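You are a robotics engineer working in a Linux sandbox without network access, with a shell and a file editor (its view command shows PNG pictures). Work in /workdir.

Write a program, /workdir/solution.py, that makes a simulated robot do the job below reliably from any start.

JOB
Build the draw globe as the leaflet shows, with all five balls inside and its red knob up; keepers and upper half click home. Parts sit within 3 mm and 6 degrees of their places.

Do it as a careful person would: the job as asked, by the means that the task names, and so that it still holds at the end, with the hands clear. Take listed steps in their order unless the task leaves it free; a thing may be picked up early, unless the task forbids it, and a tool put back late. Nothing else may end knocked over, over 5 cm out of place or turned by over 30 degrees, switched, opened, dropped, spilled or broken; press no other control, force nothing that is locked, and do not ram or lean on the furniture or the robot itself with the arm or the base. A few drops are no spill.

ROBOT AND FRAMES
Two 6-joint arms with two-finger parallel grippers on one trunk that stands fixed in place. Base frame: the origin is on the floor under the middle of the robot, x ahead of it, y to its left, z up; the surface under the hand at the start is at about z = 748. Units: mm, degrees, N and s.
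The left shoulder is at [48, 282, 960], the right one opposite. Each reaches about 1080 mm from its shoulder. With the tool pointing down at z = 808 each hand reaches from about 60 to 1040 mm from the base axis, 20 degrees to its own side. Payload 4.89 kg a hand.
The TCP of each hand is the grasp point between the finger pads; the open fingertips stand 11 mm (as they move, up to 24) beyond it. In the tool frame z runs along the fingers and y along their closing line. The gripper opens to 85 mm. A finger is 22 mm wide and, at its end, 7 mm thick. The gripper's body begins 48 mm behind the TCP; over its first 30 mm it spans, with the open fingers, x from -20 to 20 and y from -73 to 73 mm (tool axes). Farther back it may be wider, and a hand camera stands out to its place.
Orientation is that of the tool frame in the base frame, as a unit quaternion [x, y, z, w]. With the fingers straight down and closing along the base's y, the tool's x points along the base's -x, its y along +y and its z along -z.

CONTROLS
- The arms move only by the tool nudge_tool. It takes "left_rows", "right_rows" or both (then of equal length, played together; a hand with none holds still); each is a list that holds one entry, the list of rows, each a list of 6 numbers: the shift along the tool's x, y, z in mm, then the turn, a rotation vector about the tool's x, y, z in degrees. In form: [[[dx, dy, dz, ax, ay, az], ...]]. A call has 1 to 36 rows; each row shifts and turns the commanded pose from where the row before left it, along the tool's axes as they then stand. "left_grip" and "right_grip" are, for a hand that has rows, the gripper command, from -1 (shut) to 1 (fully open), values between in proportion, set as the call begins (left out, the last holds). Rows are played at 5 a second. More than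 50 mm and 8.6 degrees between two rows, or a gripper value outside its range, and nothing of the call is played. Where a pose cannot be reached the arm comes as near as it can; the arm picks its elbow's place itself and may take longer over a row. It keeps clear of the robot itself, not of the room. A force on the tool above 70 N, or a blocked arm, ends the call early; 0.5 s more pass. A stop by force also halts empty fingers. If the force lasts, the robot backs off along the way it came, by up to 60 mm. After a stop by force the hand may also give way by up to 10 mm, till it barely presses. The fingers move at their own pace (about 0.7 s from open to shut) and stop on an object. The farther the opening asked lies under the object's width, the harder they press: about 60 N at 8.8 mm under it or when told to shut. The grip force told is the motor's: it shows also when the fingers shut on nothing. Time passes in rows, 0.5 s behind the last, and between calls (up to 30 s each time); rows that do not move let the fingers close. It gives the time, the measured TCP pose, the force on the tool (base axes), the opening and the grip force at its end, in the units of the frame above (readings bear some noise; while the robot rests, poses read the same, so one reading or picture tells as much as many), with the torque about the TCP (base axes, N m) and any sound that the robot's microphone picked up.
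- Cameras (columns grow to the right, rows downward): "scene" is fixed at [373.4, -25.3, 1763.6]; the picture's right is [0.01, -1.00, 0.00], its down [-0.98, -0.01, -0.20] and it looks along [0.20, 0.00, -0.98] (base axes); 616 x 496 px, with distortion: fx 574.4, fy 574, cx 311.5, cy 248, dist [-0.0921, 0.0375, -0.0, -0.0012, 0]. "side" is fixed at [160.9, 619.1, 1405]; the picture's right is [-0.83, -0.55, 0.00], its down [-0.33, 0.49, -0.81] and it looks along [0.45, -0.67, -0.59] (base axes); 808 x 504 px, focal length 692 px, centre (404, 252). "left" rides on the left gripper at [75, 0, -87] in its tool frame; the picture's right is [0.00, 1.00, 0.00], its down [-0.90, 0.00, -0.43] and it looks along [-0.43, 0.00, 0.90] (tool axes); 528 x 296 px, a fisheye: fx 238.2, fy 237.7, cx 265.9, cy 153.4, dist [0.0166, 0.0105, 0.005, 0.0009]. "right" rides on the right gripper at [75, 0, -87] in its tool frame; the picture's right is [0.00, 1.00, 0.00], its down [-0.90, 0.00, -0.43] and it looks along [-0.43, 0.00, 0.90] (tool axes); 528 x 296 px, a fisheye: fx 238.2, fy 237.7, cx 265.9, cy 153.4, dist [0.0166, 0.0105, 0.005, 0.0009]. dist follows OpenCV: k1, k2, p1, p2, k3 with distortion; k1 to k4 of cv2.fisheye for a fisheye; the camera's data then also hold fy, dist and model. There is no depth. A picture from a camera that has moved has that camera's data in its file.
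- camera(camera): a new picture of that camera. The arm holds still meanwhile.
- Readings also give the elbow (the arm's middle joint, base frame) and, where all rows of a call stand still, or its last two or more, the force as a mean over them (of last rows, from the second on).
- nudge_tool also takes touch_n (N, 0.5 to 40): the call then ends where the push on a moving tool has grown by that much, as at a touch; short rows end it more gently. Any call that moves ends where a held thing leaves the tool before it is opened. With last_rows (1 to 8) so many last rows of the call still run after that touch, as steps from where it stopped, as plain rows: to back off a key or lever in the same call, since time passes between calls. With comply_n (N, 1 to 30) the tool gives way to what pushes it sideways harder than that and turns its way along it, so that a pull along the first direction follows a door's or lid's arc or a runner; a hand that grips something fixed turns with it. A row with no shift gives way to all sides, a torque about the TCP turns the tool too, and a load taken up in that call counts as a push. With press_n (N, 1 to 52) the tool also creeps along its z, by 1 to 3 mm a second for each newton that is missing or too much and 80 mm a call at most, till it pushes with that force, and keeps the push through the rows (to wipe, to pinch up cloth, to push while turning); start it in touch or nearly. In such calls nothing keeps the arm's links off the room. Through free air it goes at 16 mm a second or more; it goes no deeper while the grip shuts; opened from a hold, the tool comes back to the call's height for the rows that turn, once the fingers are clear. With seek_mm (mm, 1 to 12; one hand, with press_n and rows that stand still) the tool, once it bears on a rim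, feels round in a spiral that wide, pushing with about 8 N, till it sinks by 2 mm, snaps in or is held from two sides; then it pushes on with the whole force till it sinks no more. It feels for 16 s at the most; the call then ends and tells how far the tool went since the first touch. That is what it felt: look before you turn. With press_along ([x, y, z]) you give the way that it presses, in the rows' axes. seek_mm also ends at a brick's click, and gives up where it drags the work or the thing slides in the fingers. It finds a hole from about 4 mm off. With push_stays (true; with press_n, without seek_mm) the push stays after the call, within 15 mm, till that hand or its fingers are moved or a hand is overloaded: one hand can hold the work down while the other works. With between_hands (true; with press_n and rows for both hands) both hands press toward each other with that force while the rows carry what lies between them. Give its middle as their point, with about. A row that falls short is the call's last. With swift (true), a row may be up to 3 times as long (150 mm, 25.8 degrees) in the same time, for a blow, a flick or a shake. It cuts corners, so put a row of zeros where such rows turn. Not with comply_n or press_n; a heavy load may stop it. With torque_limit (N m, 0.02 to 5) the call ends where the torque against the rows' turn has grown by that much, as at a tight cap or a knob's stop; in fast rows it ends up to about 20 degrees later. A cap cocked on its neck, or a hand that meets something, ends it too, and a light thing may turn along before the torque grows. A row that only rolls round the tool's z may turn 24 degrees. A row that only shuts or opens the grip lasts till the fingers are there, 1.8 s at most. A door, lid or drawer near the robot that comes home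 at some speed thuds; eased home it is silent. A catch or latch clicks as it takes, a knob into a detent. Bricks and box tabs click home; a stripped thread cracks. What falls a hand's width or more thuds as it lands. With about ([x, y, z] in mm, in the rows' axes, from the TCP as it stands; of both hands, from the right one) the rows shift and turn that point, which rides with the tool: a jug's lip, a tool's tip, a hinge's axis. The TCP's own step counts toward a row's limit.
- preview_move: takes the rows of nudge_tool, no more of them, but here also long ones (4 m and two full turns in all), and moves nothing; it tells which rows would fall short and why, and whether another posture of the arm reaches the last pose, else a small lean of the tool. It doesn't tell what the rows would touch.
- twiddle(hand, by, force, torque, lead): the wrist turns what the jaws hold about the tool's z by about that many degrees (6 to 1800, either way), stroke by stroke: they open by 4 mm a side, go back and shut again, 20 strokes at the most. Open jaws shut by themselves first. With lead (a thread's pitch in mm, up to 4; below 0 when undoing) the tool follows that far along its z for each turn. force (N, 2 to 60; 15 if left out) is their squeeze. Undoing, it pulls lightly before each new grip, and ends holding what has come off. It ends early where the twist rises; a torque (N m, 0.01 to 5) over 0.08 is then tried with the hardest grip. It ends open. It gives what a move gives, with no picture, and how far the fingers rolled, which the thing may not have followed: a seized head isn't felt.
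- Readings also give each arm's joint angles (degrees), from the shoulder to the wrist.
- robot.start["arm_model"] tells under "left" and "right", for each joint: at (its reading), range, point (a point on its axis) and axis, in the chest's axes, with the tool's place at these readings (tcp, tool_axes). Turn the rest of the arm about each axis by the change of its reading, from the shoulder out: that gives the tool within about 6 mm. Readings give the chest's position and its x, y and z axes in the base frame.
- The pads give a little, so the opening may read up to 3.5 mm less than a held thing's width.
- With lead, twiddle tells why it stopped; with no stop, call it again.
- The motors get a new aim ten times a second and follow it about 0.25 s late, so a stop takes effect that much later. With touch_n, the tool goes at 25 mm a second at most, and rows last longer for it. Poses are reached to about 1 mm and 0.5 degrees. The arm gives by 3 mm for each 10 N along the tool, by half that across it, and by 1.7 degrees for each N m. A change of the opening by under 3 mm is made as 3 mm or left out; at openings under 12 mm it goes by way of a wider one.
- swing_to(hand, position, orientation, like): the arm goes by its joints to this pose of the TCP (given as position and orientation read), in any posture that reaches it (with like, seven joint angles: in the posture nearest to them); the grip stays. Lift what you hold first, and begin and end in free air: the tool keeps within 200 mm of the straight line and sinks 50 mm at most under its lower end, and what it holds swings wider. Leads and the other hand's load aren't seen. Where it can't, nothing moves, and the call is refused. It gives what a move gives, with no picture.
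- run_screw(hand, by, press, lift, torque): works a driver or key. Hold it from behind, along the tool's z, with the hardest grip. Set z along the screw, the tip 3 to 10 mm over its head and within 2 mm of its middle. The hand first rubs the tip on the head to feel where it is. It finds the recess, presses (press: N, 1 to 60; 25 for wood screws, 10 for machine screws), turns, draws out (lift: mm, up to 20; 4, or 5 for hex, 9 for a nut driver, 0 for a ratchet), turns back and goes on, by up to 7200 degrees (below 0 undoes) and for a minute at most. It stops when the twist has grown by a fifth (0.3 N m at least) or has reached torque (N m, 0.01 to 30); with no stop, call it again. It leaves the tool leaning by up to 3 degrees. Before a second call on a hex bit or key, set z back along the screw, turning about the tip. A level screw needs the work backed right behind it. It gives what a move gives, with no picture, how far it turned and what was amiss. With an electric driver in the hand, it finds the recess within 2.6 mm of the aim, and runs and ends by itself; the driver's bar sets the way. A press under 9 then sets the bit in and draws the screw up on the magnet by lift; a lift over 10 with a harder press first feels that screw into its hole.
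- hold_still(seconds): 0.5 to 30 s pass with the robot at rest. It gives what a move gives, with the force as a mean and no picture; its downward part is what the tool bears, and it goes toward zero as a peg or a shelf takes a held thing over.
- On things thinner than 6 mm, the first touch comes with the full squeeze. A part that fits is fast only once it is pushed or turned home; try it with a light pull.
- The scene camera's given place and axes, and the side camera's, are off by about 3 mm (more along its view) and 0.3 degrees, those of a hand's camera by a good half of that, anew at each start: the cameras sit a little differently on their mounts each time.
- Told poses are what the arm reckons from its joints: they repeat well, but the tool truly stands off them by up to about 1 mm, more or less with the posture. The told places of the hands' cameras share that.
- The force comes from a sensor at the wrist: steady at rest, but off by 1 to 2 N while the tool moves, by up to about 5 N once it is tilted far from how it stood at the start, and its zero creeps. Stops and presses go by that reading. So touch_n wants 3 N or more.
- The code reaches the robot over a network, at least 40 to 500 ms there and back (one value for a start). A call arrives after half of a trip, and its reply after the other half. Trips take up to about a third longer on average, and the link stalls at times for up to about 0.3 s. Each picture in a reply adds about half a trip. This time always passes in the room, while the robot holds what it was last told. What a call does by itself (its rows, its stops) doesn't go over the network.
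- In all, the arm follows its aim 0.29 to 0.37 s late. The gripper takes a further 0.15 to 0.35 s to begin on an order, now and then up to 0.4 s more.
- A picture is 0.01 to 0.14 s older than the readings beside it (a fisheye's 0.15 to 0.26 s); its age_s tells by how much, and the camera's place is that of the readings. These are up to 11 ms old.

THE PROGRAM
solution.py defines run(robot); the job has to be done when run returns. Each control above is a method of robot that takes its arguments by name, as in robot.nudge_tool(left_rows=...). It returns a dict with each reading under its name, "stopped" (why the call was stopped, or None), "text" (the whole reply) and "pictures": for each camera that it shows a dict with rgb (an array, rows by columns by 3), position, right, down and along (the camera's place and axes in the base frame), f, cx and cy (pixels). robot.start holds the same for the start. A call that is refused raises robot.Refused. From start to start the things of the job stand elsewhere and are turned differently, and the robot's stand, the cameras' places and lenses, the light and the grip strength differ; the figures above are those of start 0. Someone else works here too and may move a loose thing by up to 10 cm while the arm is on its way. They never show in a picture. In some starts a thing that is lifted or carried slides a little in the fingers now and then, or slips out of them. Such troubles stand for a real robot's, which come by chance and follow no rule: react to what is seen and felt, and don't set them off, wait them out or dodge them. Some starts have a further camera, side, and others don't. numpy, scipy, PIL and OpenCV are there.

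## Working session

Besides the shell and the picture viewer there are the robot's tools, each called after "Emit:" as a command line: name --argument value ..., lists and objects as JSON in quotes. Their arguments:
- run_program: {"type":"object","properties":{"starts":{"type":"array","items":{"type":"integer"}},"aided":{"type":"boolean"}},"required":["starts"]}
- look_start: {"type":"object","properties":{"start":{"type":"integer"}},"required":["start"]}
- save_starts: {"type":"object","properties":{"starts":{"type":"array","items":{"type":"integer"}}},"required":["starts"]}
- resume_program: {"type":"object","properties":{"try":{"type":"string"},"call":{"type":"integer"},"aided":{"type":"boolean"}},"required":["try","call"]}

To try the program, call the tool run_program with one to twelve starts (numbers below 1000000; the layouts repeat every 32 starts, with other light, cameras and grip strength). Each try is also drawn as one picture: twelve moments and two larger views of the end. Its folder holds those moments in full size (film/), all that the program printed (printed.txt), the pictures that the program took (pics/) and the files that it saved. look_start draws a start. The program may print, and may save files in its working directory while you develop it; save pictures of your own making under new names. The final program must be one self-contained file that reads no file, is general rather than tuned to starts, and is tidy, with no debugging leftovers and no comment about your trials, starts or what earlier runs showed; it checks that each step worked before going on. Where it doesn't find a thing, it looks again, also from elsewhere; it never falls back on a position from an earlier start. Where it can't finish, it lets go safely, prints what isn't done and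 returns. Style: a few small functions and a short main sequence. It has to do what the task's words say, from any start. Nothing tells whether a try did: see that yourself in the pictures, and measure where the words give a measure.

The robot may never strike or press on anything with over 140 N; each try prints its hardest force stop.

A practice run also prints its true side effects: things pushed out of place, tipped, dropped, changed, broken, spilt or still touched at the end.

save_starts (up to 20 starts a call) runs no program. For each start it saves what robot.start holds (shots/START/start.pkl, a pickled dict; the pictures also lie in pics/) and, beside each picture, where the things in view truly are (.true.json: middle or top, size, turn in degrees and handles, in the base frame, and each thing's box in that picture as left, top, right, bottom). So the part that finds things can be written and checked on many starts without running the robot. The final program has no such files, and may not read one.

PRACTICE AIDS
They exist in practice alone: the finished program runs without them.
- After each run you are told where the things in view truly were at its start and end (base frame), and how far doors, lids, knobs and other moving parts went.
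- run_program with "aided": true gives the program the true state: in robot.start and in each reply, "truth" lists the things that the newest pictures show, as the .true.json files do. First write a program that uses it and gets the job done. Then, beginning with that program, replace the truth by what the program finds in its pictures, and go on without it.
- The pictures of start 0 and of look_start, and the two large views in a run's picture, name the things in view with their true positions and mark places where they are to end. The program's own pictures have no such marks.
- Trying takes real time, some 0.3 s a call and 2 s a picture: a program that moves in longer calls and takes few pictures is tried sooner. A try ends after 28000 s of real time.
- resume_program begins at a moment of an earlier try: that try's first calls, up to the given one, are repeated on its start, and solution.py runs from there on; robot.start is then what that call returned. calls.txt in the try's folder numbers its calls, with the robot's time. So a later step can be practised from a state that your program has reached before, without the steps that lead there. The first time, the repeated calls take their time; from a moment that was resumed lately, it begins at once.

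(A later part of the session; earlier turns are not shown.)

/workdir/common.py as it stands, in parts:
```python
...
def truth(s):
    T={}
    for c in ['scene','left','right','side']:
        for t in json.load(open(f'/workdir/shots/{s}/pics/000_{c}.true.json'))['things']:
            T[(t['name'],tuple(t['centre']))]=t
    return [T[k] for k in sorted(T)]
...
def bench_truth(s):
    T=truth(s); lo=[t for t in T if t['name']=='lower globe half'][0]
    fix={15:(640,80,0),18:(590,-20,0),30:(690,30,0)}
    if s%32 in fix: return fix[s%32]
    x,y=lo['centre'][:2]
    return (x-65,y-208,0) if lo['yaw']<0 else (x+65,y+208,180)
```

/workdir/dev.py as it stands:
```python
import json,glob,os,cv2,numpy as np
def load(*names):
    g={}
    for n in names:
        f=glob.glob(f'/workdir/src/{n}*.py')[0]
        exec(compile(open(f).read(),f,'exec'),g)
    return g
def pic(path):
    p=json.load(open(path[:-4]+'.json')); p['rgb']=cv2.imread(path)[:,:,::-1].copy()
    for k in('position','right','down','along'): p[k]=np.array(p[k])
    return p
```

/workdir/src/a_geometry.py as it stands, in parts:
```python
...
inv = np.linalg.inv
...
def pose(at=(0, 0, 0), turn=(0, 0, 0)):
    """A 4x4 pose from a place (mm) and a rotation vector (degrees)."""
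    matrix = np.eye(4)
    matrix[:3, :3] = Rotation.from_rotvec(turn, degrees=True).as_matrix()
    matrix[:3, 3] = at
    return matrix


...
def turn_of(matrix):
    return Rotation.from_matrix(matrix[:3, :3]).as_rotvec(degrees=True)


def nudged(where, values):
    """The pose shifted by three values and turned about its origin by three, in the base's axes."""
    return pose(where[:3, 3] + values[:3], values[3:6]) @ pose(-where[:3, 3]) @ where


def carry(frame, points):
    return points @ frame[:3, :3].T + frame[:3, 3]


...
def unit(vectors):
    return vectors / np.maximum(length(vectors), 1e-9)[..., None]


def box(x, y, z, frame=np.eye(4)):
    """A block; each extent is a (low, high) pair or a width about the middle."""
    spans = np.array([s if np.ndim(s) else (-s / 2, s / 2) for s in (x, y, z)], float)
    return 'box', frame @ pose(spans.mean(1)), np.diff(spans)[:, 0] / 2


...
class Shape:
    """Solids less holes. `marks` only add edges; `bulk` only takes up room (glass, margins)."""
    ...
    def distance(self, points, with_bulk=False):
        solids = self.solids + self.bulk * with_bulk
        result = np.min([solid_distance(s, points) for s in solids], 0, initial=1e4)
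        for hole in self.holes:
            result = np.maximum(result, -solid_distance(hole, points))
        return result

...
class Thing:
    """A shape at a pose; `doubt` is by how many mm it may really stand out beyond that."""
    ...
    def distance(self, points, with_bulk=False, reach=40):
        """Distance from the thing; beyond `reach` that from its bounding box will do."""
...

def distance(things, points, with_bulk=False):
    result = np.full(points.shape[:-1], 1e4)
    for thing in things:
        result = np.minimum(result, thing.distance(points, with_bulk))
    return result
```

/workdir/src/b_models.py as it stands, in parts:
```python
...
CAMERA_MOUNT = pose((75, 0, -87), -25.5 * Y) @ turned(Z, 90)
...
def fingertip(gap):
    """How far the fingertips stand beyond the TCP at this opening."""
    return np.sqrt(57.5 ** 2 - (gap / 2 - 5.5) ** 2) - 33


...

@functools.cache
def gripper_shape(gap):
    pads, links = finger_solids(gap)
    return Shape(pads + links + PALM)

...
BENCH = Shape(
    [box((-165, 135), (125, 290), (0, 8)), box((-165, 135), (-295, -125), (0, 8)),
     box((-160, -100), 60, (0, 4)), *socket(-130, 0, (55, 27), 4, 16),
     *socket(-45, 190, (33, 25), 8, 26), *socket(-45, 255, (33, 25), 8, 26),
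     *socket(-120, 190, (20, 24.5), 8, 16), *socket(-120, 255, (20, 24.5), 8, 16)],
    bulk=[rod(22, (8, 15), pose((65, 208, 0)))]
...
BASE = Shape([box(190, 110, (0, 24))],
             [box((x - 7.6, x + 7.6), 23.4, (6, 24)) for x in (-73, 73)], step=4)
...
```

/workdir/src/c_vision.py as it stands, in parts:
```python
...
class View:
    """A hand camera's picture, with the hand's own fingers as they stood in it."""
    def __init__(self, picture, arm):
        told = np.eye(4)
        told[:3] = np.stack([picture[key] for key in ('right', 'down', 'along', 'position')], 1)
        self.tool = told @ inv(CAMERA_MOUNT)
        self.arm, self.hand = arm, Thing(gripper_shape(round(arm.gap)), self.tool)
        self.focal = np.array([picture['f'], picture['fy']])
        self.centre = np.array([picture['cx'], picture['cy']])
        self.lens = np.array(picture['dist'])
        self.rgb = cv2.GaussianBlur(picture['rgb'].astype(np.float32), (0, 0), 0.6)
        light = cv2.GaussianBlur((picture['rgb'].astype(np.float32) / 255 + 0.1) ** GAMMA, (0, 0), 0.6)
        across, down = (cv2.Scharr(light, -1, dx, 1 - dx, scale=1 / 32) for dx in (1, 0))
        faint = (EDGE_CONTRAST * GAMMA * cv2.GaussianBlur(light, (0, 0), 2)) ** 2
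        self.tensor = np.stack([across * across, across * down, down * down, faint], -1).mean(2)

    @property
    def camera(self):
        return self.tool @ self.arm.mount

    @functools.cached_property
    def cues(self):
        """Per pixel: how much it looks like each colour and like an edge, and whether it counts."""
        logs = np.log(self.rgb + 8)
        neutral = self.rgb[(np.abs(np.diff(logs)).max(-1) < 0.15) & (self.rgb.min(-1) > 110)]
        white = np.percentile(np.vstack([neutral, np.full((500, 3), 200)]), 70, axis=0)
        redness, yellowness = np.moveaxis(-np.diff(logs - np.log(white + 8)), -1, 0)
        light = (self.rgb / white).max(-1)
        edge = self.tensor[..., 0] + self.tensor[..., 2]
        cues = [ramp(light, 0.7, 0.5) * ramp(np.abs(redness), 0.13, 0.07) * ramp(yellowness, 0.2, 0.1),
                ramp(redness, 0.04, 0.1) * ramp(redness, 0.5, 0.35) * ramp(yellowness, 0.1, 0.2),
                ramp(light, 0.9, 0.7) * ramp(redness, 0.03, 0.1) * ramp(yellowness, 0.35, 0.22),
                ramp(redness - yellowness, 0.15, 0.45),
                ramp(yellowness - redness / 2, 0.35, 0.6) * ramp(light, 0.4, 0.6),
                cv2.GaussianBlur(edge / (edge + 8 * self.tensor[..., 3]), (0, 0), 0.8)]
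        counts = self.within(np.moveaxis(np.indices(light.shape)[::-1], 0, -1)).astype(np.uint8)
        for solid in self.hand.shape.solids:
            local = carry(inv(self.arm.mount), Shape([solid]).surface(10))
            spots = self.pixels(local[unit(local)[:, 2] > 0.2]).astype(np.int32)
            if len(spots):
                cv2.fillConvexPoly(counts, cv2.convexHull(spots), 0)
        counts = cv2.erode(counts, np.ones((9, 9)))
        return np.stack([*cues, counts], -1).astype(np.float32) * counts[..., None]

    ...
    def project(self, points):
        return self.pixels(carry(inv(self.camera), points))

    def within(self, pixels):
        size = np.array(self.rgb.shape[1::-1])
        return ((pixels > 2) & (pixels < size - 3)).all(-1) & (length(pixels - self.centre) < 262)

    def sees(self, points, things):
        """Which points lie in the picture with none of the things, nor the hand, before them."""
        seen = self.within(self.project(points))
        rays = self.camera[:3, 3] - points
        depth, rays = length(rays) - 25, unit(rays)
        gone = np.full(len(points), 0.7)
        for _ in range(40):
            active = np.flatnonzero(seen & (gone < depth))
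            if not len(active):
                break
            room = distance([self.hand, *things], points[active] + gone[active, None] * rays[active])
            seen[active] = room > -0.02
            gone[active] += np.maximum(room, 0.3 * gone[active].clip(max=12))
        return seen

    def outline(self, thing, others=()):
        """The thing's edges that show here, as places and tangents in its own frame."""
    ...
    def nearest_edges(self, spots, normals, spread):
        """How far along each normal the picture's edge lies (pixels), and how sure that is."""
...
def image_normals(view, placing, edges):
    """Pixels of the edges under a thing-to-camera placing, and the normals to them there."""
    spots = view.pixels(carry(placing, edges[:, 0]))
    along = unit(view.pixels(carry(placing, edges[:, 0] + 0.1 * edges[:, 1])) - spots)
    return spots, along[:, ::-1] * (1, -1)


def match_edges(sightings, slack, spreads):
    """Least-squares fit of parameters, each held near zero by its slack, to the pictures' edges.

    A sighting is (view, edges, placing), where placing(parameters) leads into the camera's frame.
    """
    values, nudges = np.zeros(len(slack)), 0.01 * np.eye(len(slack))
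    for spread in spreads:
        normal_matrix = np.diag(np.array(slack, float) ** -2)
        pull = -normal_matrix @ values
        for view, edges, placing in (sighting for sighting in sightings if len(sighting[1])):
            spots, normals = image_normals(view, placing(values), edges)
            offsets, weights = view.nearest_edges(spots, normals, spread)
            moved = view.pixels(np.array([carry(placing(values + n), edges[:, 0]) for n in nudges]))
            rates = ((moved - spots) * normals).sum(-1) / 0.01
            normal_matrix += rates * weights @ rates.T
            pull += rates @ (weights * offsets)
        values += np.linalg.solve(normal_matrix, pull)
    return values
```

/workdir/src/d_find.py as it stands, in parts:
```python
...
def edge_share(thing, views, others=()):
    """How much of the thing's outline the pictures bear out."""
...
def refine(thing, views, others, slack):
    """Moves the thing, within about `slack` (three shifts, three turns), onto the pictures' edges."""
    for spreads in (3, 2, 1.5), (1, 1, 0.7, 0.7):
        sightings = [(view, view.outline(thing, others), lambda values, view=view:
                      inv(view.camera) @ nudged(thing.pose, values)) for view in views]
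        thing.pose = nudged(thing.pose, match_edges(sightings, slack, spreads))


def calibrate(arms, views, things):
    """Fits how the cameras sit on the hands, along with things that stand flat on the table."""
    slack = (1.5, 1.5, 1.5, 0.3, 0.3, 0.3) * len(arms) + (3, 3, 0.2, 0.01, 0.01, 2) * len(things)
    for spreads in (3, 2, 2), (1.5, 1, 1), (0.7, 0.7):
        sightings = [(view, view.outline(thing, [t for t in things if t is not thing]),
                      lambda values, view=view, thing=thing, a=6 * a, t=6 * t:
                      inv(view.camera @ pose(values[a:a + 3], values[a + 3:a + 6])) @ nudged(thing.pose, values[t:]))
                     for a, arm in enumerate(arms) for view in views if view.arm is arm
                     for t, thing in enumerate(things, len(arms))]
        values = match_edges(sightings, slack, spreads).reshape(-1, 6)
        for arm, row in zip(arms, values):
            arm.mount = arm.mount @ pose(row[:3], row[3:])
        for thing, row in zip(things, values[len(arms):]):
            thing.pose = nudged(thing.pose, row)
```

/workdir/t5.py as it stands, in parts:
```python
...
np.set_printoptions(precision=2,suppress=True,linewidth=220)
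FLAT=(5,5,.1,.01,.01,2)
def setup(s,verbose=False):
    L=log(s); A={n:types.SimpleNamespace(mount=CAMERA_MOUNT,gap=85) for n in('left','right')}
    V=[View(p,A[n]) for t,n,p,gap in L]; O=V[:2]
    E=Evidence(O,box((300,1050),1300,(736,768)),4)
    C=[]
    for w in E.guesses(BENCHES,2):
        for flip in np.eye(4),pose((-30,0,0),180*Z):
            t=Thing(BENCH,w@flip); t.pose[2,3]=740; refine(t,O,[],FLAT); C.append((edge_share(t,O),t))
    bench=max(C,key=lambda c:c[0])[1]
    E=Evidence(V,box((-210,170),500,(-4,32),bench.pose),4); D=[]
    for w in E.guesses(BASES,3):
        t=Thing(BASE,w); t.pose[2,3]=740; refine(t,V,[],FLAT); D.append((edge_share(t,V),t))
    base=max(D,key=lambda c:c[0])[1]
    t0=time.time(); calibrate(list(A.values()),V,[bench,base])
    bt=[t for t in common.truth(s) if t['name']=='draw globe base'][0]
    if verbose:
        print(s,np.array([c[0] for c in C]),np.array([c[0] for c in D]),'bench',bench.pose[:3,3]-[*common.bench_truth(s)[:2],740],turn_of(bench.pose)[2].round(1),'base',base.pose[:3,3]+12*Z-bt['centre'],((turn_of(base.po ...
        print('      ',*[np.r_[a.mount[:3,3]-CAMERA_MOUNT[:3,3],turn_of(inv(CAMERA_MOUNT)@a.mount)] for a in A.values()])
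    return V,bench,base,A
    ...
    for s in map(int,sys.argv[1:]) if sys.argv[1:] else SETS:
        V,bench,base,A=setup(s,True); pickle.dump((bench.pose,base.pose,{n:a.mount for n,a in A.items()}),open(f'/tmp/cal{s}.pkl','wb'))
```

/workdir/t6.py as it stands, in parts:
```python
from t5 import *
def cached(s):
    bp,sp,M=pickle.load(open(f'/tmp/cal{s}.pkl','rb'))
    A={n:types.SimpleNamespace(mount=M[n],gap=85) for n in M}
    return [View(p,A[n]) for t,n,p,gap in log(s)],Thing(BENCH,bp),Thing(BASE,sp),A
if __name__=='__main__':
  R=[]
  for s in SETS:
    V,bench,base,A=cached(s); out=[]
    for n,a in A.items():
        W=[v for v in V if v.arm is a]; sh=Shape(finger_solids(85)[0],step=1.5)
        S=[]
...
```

View /workdir/v/m1.png

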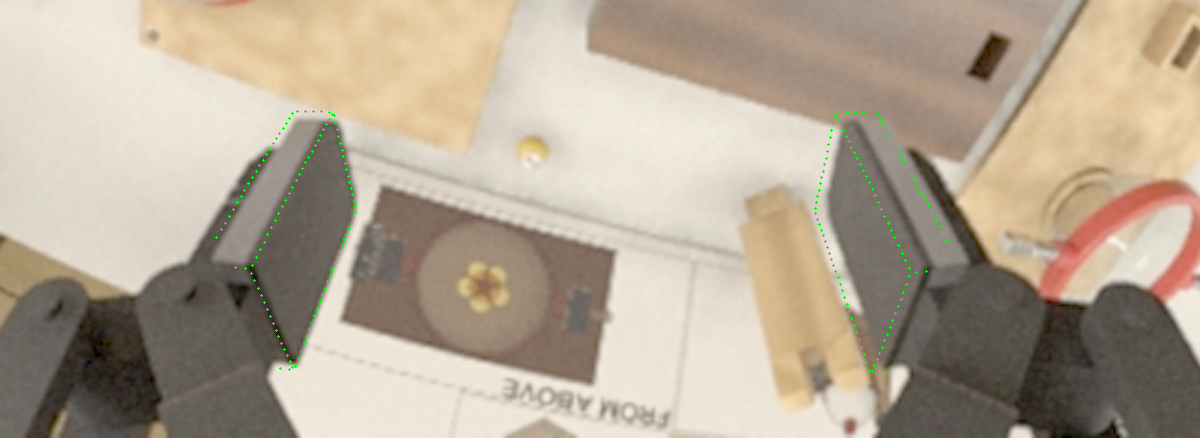

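```bash
cd /workdir && cat > t7.py <<'E'
from t6 import *
out=[]
for s in 17,24,15:
    L=[p['rgb'].astype(np.float32) for t,n,p,gap in log(s) if n=='left']
    m=np.mean(L,0)[:,:,::-1]; m=255*(m/255)**.45
    out.append(cv2.resize(m[178:285,125:200],None,fx=7,fy=7,interpolation=cv2.INTER_CUBIC))
cv2.imwrite('v/m1.png',np.hstack(out).clip(0,255).astype(np.uint8))
E
python t7.py
```

```text
(no output)
```

View /workdir/v/m1.png

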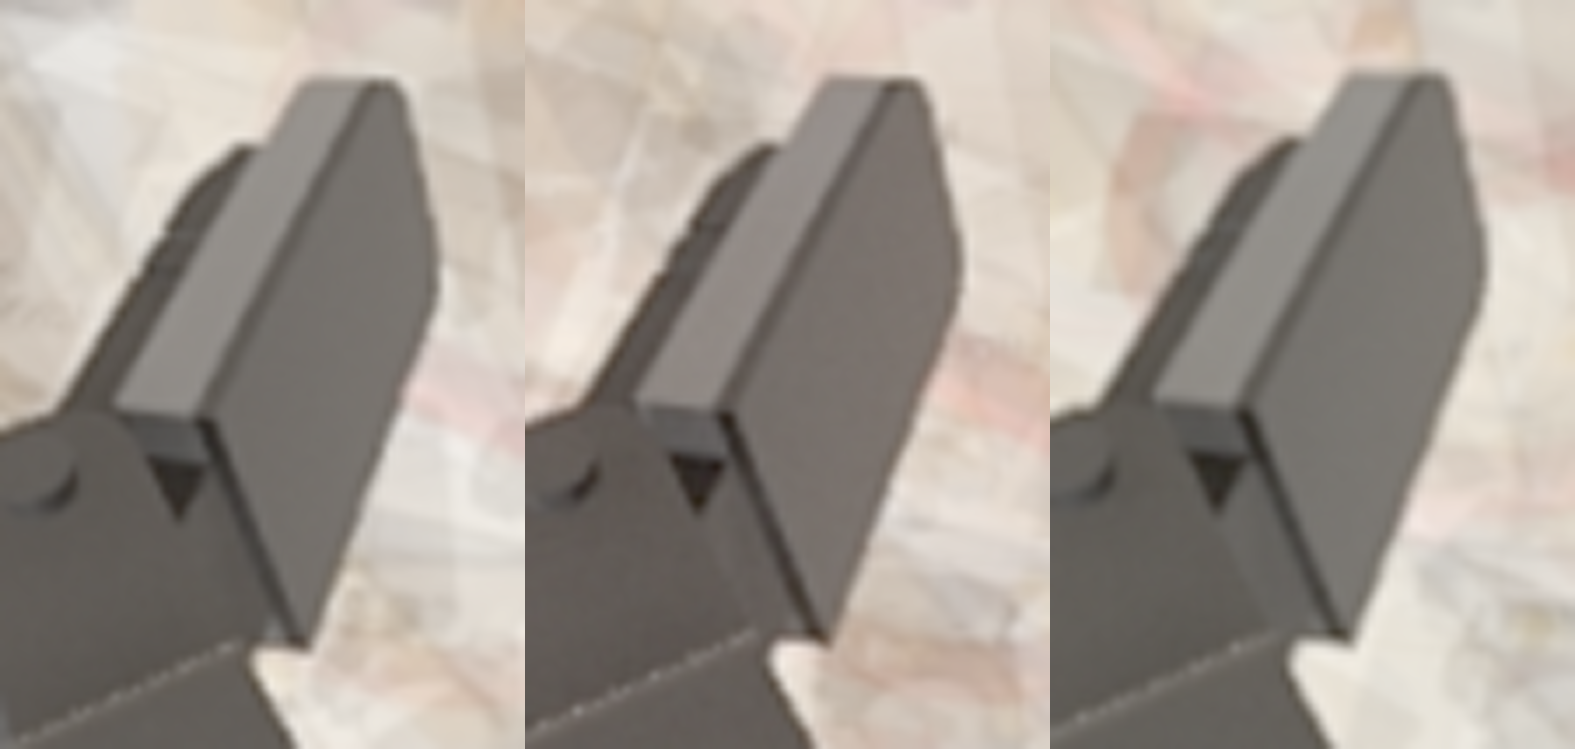

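```bash
cd /workdir && cat > t7.py <<'E'
from t6 import *
tip=fingertip(85); print(tip)
def seg(a,b,n): 
    a,b=np.array(a,float),np.array(b,float); return np.stack([np.linspace(a,b,n),np.tile(unit(b-a),(n,1))],1)
lines=[(seg((11,50,-24),(11,50,-12),8),Y),(seg((11,50,-8),(11,50,4),8),Y),(seg((-11,42.5,-22),(-11,42.5,4),12),Y),(seg((-6,42.5,tip),(6,42.5,tip),8),Z),(seg((11,45,tip-37.5),(11,49,tip-37.5),4),Z),(seg((11,43.8,-22),(11,43.8,4),12),Y),(seg((11,45,tip-3),(11,48.5,tip-3),4),Z),(seg((-8,42.5,tip-37.5),(8,42.5,tip-37.5),8),Z)]
for mode in 'nominal','calib':
  R=[]
  for s in SETS:
    V,bench,base,A=cached(s)
    for n,a in A.items():
        if mode=='nominal': a.mount=CAMERA_MOUNT
        W=[v for v in V if v.arm is a]; r=[]
        for e,d in lines:
            for side in 1,-1:
                m=np.array([1,side,1]); 
                r.append(match_edges([(v,e*m,lambda x: inv(a.mount)@pose(x[0]*d*m)) for v in W],(3,),(3,2,1.5,1))[0])
        R.append(r)
  R=np.array(R).reshape(-1,len(lines),2); S=R.mean(2); D=(R[...,0]-R[...,1])/2
  print(mode,'\n sym med',np.median(S,0),'\n sym sd',S.std(0),'\n anti mean',D.mean(0),'\n anti sd',D.std(0))
  print(np.c_[S,D][:8])
E
python t7.py
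```

```text
11.014202253363628
nominal 
 sym med [ 0.56 -0.46  0.08 -0.03  0.14  0.45 -0.14  0.02] 
 sym sd [0.86 0.68 0.57 1.49 1.17 0.89 1.38 1.18] 
 anti mean [ 0.03 -0.26 -0.47  1.19 -0.02 -0.25  0.    0.49] 
 anti sd [0.73 0.56 0.83 1.94 0.13 0.65 0.12 0.89]
[[ 0.99  1.    1.27 -2.49 -0.08  1.96  0.76 -2.31 -0.1  -0.13 -0.14  0.25 -0.05 -0.13 -0.13  0.08]
 [ 1.32 -0.41  0.34  1.9   2.49  0.72  2.03  2.03  1.33 -0.45 -0.49  1.19 -0.05 -0.49 -0.07  0.65]
 [ 1.11 -0.66  0.21 -0.02  0.21  0.52 -0.05  0.17  1.   -0.83 -0.87  1.93 -0.1  -0.84 -0.1   1.11]
 [-0.33 -0.31  0.44 -0.21  0.55  0.85  0.37 -0.12  0.29  0.24  0.25 -0.35  0.04  0.26  0.08 -0.35]
 [ 1.04 -0.8   0.11  0.54  0.78  0.37  0.25  0.49  1.37 -0.57 -0.54  1.86  0.26 -0.56  0.33  0.8 ]
 [ 1.33 -1.02 -0.86  0.65 -1.32 -0.95 -2.45  0.51 -0.8   0.44 -0.87  1.9  -0.21 -0.83 -0.14  0.99]
 [-0.65 -0.66  0.22 -0.17  0.19  0.53 -0.13  0.   -0.02 -0.02 -0.02  0.31  0.16 -0.04  0.06  0.11]
 [ 1.69 -0.03 -0.61  3.22  1.69 -0.6   0.64  2.08 -0.65  0.84 -0.71  1.89 -0.02 -0.73  0.17  0.03]]
calib 
 sym med [ 0.83 -0.71  0.04 -0.38 -0.28  0.29 -0.76 -0.31] 
 sym sd [0.57 0.5  0.23 0.98 1.12 0.3  1.24 0.91] 
 anti mean [-0.38  0.23  0.16 -0.31 -0.01  0.16 -0.01 -0.28] 
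 anti sd [0.86 0.56 0.84 1.97 0.13 0.83 0.17 1.18]
[[ 1.45 -1.19 -0.14 -1.28 -1.53  0.03 -2.27 -1.17 -0.46  0.37  0.37 -0.77  0.06  0.38  0.03 -0.53]
 [ 0.28 -0.05 -0.35 -0.42 -1.16 -0.23 -2.39 -0.21 -0.28 -0.59 -2.1   4.95 -0.16 -2.07 -0.11  3.01]
 [ 0.96 -0.82  0.13 -0.52 -0.27  0.41 -0.83 -0.29 -1.46  0.3   0.28 -0.67 -0.08  0.32 -0.1  -0.52]
 [ 0.73  0.11 -0.05  0.83  0.64  0.16 -0.04  0.91 -0.9  -0.29  0.88 -2.33 -0.23  0.94 -0.4  -1.51]
 [ 0.87 -0.76  0.01 -2.07 -1.96  0.17 -2.56 -1.95 -0.42  1.19  1.36 -3.31 -0.05  1.32 -0.09 -2.11]
 [ 0.81  0.05 -0.07 -0.27 -0.52  0.16 -1.03 -0.37  0.48 -0.29 -1.46  3.37 -0.1  -1.43 -0.03  1.87]
 [ 0.46 -1.26 -0.2   0.08 -0.33 -0.06 -1.16  0.29 -1.22  0.5   0.54 -1.31  0.01  0.56 -0.15 -0.85]
 [ 0.73  0.24 -0.11  1.52  1.13  0.09  0.41  1.24  0.86  0.41 -1.02  2.37 -0.13 -1.01 -0.01  1.11]]
```

```bash
cd /workdir && python - <<'E'
d=open('/workdir/src/d_find.py').read()
d=d[:d.index('def calibrate(')]+'''def calibrate(arm, views, things):
    """Fits how the camera sits on the hand, from its open pads and from things that stand flat."""
    slack = (1.5, 1.5, 1.5, 0.3, 0.3, 0.3, 2, 2, 1, 0.01, 0.01, 0.01) + (1, 1, 0.2, 0.01, 0.01, 1) * len(things)
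    for spreads in (3, 2, 2), (1.5, 1, 1, 0.7, 0.7):
        def mount(values):
            return arm.mount @ pose(values[:3], values[3:6])
        sightings = [(view, PAD_EDGES, lambda values: inv(mount(values))) for view in views]
        sightings += [(view, view.outline(thing, things), lambda values, view=view, thing=thing, first=6 * index:
                       inv(view.tool @ mount(values)) @ pose(values[6:9]) @ nudged(thing.pose, values[first:]))
                      for view in views for index, thing in enumerate(things, 2)]
        arm.mount = mount(match_edges(sightings, slack, spreads))
'''
open('/workdir/src/d_find.py','w').write(d)
b=open('/workdir/src/b_models.py').read()
b=b.replace('''

@functools.cache
def gripper_shape(gap):''','''PAD_EDGES = np.array([((x, y * side, z), along) for side in (-1, 1) for x, y, z, along in
                      [(x, y, z, Z) for x, y in ((-11, 42.55), (11, 44.1)) for z in range(-22, 5, 2)]
                      + [(x, 42.55, z, X) for x in range(-6, 7, 2) for z in (10.7, -26.8)]])


@functools.cache
def gripper_shape(gap):''')
open('/workdir/src/b_models.py','w').write(b)
E
cat > t7.py <<'E'
from t6 import *
for s in SETS:
    V,bench,base,A=cached(s); out=[]
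    for n,a in A.items():
        a.mount=CAMERA_MOUNT; W=[v for v in V if v.arm is a]
        calibrate(a,W,[bench,base])
        b=Thing(BASE,base.pose.copy()); refine(b,W,[],(2,2,2,.01,.01,1)); c=Thing(BENCH,bench.pose.copy()); refine(c,W,[],(2,2,2,.01,.01,1))
        pw=np.mean([v.nearest_edges(*image_normals(v,inv(a.mount),PAD_EDGES),.5)[1].mean() for v in W])
        bt=[t for t in common.truth(s) if t['name']=='draw globe base'][0]
        print(s,n[0],np.r_[a.mount[:3,3]-CAMERA_MOUNT[:3,3],turn_of(inv(CAMERA_MOUNT)@a.mount)],'base',b.pose[:3,3]+12*Z-bt['centre'],'bench',c.pose[:3,3]-[*common.bench_truth(s)[:2],740],edge_share(b,W).round(2),edge_share(c,W).round(2),pw.round(2))
E
python t7.py
```

```text
1 l [-2.34 -0.09  2.05 -0.08  0.07 -0.1 ] base [-1.22 -1.35 -0.2 ] bench [-0.77 -1.47 -0.61] 0.77 0.61 0.91
1 r [-0.3   0.37 -2.07 -0.26  0.06 -0.01] base [-1.26  1.61  0.74] bench [-0.93  1.54  0.43] 0.78 0.57 0.88
3 l [ 0.07  0.69 -0.15 -0.29  0.04 -0.11] base [ 2.29 -0.63 -0.36] bench [ 1.98 -0.6  -0.65] 0.74 0.55 0.84
3 r [-0.74 -0.28 -0.19 -0.05  0.08  0.14] base [ 0.22 -1.77  0.62] bench [-0.15 -1.71  0.5 ] 0.75 0.58 0.87
5 l [-0.24  0.49 -1.11  0.08  0.18  0.33] base [-1.05 -1.77 -0.97] bench [-1.21 -1.88 -1.21] 0.72 0.61 0.89
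5 r [ 2.16  0.69 -0.81 -0.21  0.08 -0.02] base [-0.6   1.7   1.02] bench [-0.93  1.78  0.86] 0.76 0.59 0.92
8 l [-0.16  0.16 -0.16 -0.15  0.01  0.17] base [-0.5  -1.35  0.14] bench [-0.52 -1.5  -0.34] 0.67 0.53 0.87
8 r [ 1.64  0.93 -3.38 -0.23 -0.02  0.15] base [0.03 0.62 1.11] bench [-0.19  0.55  0.92] 0.77 0.58 0.89
9 l [ 0.23 -1.23 -2.03 -0.06  0.1   0.02] base [ 0.83 -0.18 -0.85] bench [ 0.83 -0.24 -0.94] 0.73 0.64 0.91
9 r [ 1.65  1.78 -1.93 -0.1   0.1   0.19] base [ 0.27 -2.25  1.33] bench [ 0.27 -2.3   0.86] 0.75 0.6 0.88
14 l [-1.   -0.83  0.44 -0.07  0.1  -0.11] base [-1.48 -0.28 -0.57] bench [-1.56  0.33 -1.08] 0.81 0.62 0.89
14 r [ 1.76 -0.7  -3.73 -0.26  0.01  0.02] base [0.52 0.46 1.33] bench [0.7  1.21 1.09] 0.8 0.64 0.91
15 l [-0.86  0.18  0.82 -0.03 -0.02  0.03] base [-0.65 -1.55 -0.13] bench [-0.68 -1.67 -0.36] 0.74 0.59 0.9
15 r [-0.12 -0.07  0.33 -0.29  0.06  0.11] base [-0.87 -0.99  0.18] bench [-0.99 -1.15  0.01] 0.77 0.61 0.91
16 l [-1.4   0.33  0.68 -0.02  0.29 -0.05] base [-1.58 -0.43 -0.79] bench [-1.58 -0.36 -1.31] 0.74 0.58 0.89
16 r [ 2.28  1.17 -1.49 -0.31  0.13 -0.13] base [-1.14  1.78  0.7 ] bench [-0.98  1.88  0.66] 0.75 0.6 0.91
17 l [ 0.48 -0.6   0.29 -0.13  0.36 -0.11] base [-0.46  0.31 -0.07] bench [-0.1  -0.2  -0.38] 0.75 0.59 0.9
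17 r [ 0.09  0.1  -0.37 -0.14 -0.16 -0.11] base [-1.19  1.93  0.89] bench [-0.89  1.3   0.75] 0.8 0.61 0.9
21 l [ 0.72  2.08 -0.9  -0.16  0.23 -0.05] base [ 0.26  0.7  -0.23] bench [ 0.15  0.63 -0.64] 0.72 0.57 0.88
21 r [ 1.31 -0.52  1.81 -0.22  0.06  0.12] base [ 1.14 -0.13  1.1 ] bench [ 0.99 -0.08  0.9 ] 0.76 0.61 0.91
24 l [ 0.76  0.59 -0.19 -0.19  0.07 -0.02] base [-0.91  0.36 -0.37] bench [-0.65  0.24 -0.65] 0.75 0.63 0.9
24 r [-1.54  1.04  0.5  -0.27 -0.06  0.02] base [0.61 0.44 0.72] bench [0.73 0.33 0.8 ] 0.77 0.64 0.89
27 l [ 1.54  0.55 -1.15 -0.07 -0.01 -0.03] base [ 0.26  0.49 -0.86] bench [ 0.18  0.35 -1.04] 0.78 0.6 0.9
27 r [ 0.1   1.39  1.2  -0.06  0.06  0.07] base [ 1.35 -1.21  0.72] bench [ 1.   -1.32  0.7 ] 0.75 0.57 0.88
```

```bash
cd /workdir && cat > t8.py <<'E'
from dev import *; import common
g=load('a_','b_'); globals().update(g)
np.set_printoptions(precision=0,suppress=True,linewidth=220)
OURS=('axle keeper','forked upright','hand wheel','number ball','upper globe half','lower globe half','draw globe base')
for s in range(32):
    bx,by,byaw=common.bench_truth(s); Bi=inv(pose((bx,by,740),byaw*Z)); T=common.truth(s)
    lf=[t for t in T if 'globe leaflet' in t['name']]
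    o=[f"{t['name'].split()[-1]}{carry(Bi,np.array(t['centre']))[:2]}" for t in T if t['name'] in OURS and (lambda p:p[0]>115 or p[1]>335 or p[1]<-335 or p[0]<-195)(carry(Bi,np.array(t['centre'])))]
    print(s,lf and (carry(Bi,np.array(lf[0]['centre'])),lf[0]['yaw']-byaw),*o)
print(lf, set((t['name'],tuple(t['size'])) for s in range(32) for t in common.truth(s) if t['name'] not in OURS))
E
python t8.py
```

```text
0 []
1 (array([248.,  12., 133.]), -90.0) upright[-126.  349.] ball[-201.   83.]
2 [] keeper[117.  10.]
3 [] upright[-24. 336.]
4 []
5 [] ball[-202. -180.] ball[ -92. -345.]
6 []
7 [] ball[-203.  -26.] ball[128. -98.]
8 [] ball[116. -46.]
9 [] keeper[172. 257.] ball[129. -60.]
10 [] ball[ 157. -255.]
11 [] keeper[-55. 343.]
12 []
13 []
14 [] upright[-71. 341.] ball[ 152. -274.] ball[-197. -215.]
15 []
16 (array([249., -37., 133.]), -90.0) ball[ 120. -305.] ball[-202.   45.]
17 [] ball[-201. -175.] ball[-112. -349.]
18 [] wheel[ -91. -339.] half[123. 287.]
19 [] ball[-197. -183.] ball[ 116. -268.]
20 [] upright[118. -44.]
21 [] ball[119. -64.]
22 []
23 []
24 []
25 [] ball[-197. -123.]
26 [] upright[-78. 340.] ball[-201.  -93.] ball[-121. -353.]
27 [] upright[116.  23.] ball[121. -97.]
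28 [] ball[-111. -349.]
29 [] ball[-199.   52.] ball[117. -86.]
30 [] ball[-171. -343.]
31 [] ball[-185. -344.] ball[131.   4.]
[] {('draw globe leaflet', (420.0, 193.0, 265.0)), ('batter funnel', (186.0, 107.0, 105.0)), ('folded blue t-shirt', (189.0, 229.0, 21.0)), ('drip catcher', (52.0, 52.0, 26.0)), ('thumb nut', (28.0, 28.0, 17.0))}
```

```bash
cd /workdir && python - <<'E'
d=open('/workdir/src/d_find.py').read()
d=d[:d.index('def calibrate(')]+'''def calibrate(arm, views, things):
    """Fits how the camera sits on the hand and how far off the arm reckons, from its open pads
    and from things whose places are known."""
    def mount(values):
        return arm.mount @ pose(values[:3], values[3:6])

    for spreads in (3, 2, 2), (1.5, 1, 1, 0.7, 0.7):
        sightings = [(view, PAD_EDGES, lambda values: inv(mount(values))) for view in views]
        sightings += [(view, view.outline(thing, things), lambda values, view=view, thing=thing:
                       inv(pose(values[6:]) @ view.tool @ mount(values)) @ thing.pose)
                      for view in views for thing in things]
        values = match_edges(sightings, np.repeat((1.5, 0.3, 2), 3), spreads)
        arm.mount, arm.offset = mount(values), arm.offset + values[6:]
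'''
open('/workdir/src/d_find.py','w').write(d)
c=open('/workdir/src/c_vision.py').read()
c=c.replace('''        told = np.eye(4)
        told[:3] = np.stack([picture[key] for key in ('right', 'down', 'along', 'position')], 1)
        self.tool = told @ inv(CAMERA_MOUNT)
        self.arm, self.hand = arm, Thing(gripper_shape(round(arm.gap)), self.tool)
''','''        self.arm, self.hand, self.told = arm, gripper_shape(round(arm.gap)), np.eye(4)
        self.told[:3] = np.stack([picture[key] for key in ('right', 'down', 'along', 'position')], 1)
''')
c=c.replace('''    @property
    def camera(self):''','''    @property
    def tool(self):
        return pose(self.arm.offset) @ self.told @ inv(CAMERA_MOUNT)

    @property
    def camera(self):''')
c=c.replace("self.hand.shape.solids","self.hand.solids")
c=c.replace('''        seen = self.within(self.project(points))
''','''        seen, things = self.within(self.project(points)), [Thing(self.hand, self.tool), *things]
''').replace("distance([self.hand, *things], ","distance(things, ")
c=c.replace('''            moved = view.pixels''','''            weights *= min(1, 40 / len(edges))
            moved = view.pixels''')
open('/workdir/src/c_vision.py','w').write(c)
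t=open('/workdir/t5.py').read()
t=t.replace("gap=85)","gap=85,offset=np.zeros(3))").replace("FLAT=(5,5,.1,.01,.01,2)","FLAT=(5,5,1e-3,1e-3,1e-3,2)")
t=t.replace("calibrate(list(A.values()),V,[bench,base])","refine(bench,V,[base],FLAT); [calibrate(a,[v for v in V if v.arm is a],[bench,base]) for a in A.values()]; refine(base,V,[],FLAT)")
t=t.replace("turn_of(inv(CAMERA_MOUNT)@a.mount)]","turn_of(inv(CAMERA_MOUNT)@a.mount),a.offset]").replace("{n:a.mount for n,a in A.items()}","A")
open('/workdir/t5.py','w').write(t)
open('/workdir/t6.py','w').write('''from t5 import *
def cached(s):
    bp,sp,A=pickle.load(open(f'/tmp/cal{s}.pkl','rb'))
    return [View(p,A[n]) for t,n,p,gap in log(s)],Thing(BENCH,bp),Thing(BASE,sp),A
def draw(v,things,k=1.5,cols=((0,255,0),(255,0,255),(255,255,0),(0,0,255))):
    im=cv2.resize(v.rgb[:,:,::-1].clip(0,255).astype(np.uint8),None,fx=k,fy=k,interpolation=cv2.INTER_CUBIC)
    for i,t in enumerate(things):
        e=v.outline(t,things)
        for p in v.project(carry(t.pose,e[:,0])): im[min(int((p[1]+.5)*k),len(im)-1),int((p[0]+.5)*k)]=cols[i%len(cols)]
    return im
''')
E
python t5.py 1 5 9 14 16 17| cut -c1-200; python t5.py 3 8 15 21 24 27 >/dev/null
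cat > t7.py <<'E'
from t6 import *
LY={1:12,3:0,5:20,8:-14,9:0,14:0,15:22,16:-37,17:0,21:0,24:-11,27:0}
sh=Shape([box((0,3),420,(0,308))],step=6); ims=[]
for s in 1,5,16,8,14:
    V,bench,base,A=cached(s)
    t=Thing(sh,bench.pose@pose((150,LY[s],0),30*Y)); e0=edge_share(t,V)
    refine(t,V,[],(5,5,1e-3,1e-3,2,2)); r=inv(bench.pose)@t.pose; print(s,r[:3,3],turn_of(r),e0,edge_share(t,V))
    if s in(1,16): ims+=[np.hstack([draw(V[i],[t]) for i in (0,4)])]
cv2.imwrite('v/m1.png',np.vstack(ims))
E
python t7.py
```

```text
1 [0.52 0.26 0.52 0.26] [0.54 0.54 0.54] bench [-2.96 -0.94 -0.  ] -0.0 base [-3.26 -0.59  0.  ] -0.0 0.59 0.78 2.9
       [-2.35 -0.16  2.02 -0.05  0.09 -0.12 -2.1   0.71  0.46] [-0.31  0.41 -2.11 -0.22  0.04  0.02 -2.04 -2.18 -0.55]
5 [0.51 0.37 0.51 0.37] [0.54 0.54 0.54] bench [-0.33 -0.82  0.  ] 0.0 base [-0.2  -0.31  0.  ] -0.0 0.58 0.74 2.9
       [-0.33  0.37 -1.17  0.13  0.21  0.25  0.71  1.42  1.1 ] [ 2.13  0.66 -0.83 -0.19  0.07 -0.08  0.48 -1.96 -0.72]
9 [0.43 0.27 0.44 0.27] [0.49 0.49 0.49] bench [ 0.45 -0.12 -0.  ] -0.0 base [ 0.16  0.51 -0.  ] 0.0 0.6 0.73 2.8
       [ 0.22 -1.25 -2.02 -0.07  0.1  -0.   -0.71  0.62  0.71] [ 1.68  1.68 -1.91 -0.11  0.12  0.1  -0.03  2.74 -1.06]
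14 [0.52 0.31 0.52 0.31] [0.52 0.52 0.52] bench [-1.78  0.51 -0.  ] -179.9 base [-2.18 -0.19 -0.  ] 0.0 0.61 0.8 2.8
       [-1.08 -0.86  0.37 -0.01  0.12 -0.09 -0.7   0.18  1.09] [ 1.76 -0.78 -3.76 -0.25  0.02 -0.04 -2.61 -0.62 -1.07]
16 [0.52 0.31 0.52 0.31] [0.47 0.47 0.47] bench [-1.88 -1.51 -0.  ] -179.9 base [-1.52 -1.53 -0.  ] 0.2 0.58 0.75 2.7
       [-1.46  0.39  0.66  0.    0.28  0.03  0.18 -1.06  1.15] [ 2.2   1.17 -1.54 -0.28  0.12 -0.13 -0.36 -3.24 -0.59]
17 [0.43 0.34 0.41 0.34] [0.53 0.53 0.53] bench [-1.21  1.49  0.  ] -0.1 base [-1.33  1.92  0.  ] 0.3 0.59 0.77 2.7
       [ 0.46 -0.57  0.29 -0.13  0.37 -0.02 -0.75  1.62  0.35] [ 0.03  0.16 -0.4  -0.12 -0.17 -0.05 -0.28 -0.02 -0.86]
1 [152.52  11.09   0.  ] [-0.07 29.62  0.26] 0.3310905170231227 0.5378712148394375
5 [156.13  19.49   0.  ] [ 0.02 27.95 -0.09] 0.365409452031624 0.4935939287361115
16 [151.75 -37.14   0.  ] [-0.09 28.54  0.33] 0.346844641762701 0.4057993613503381
8 [155.66 -13.31   0.  ] [ 0.06 28.3  -0.23] 0.1790736173073021 0.4919327716223706
14 [154.31  -0.56   0.  ] [-0.02 28.84  0.07] 0.18745057840696877 0.45586952561269567
```

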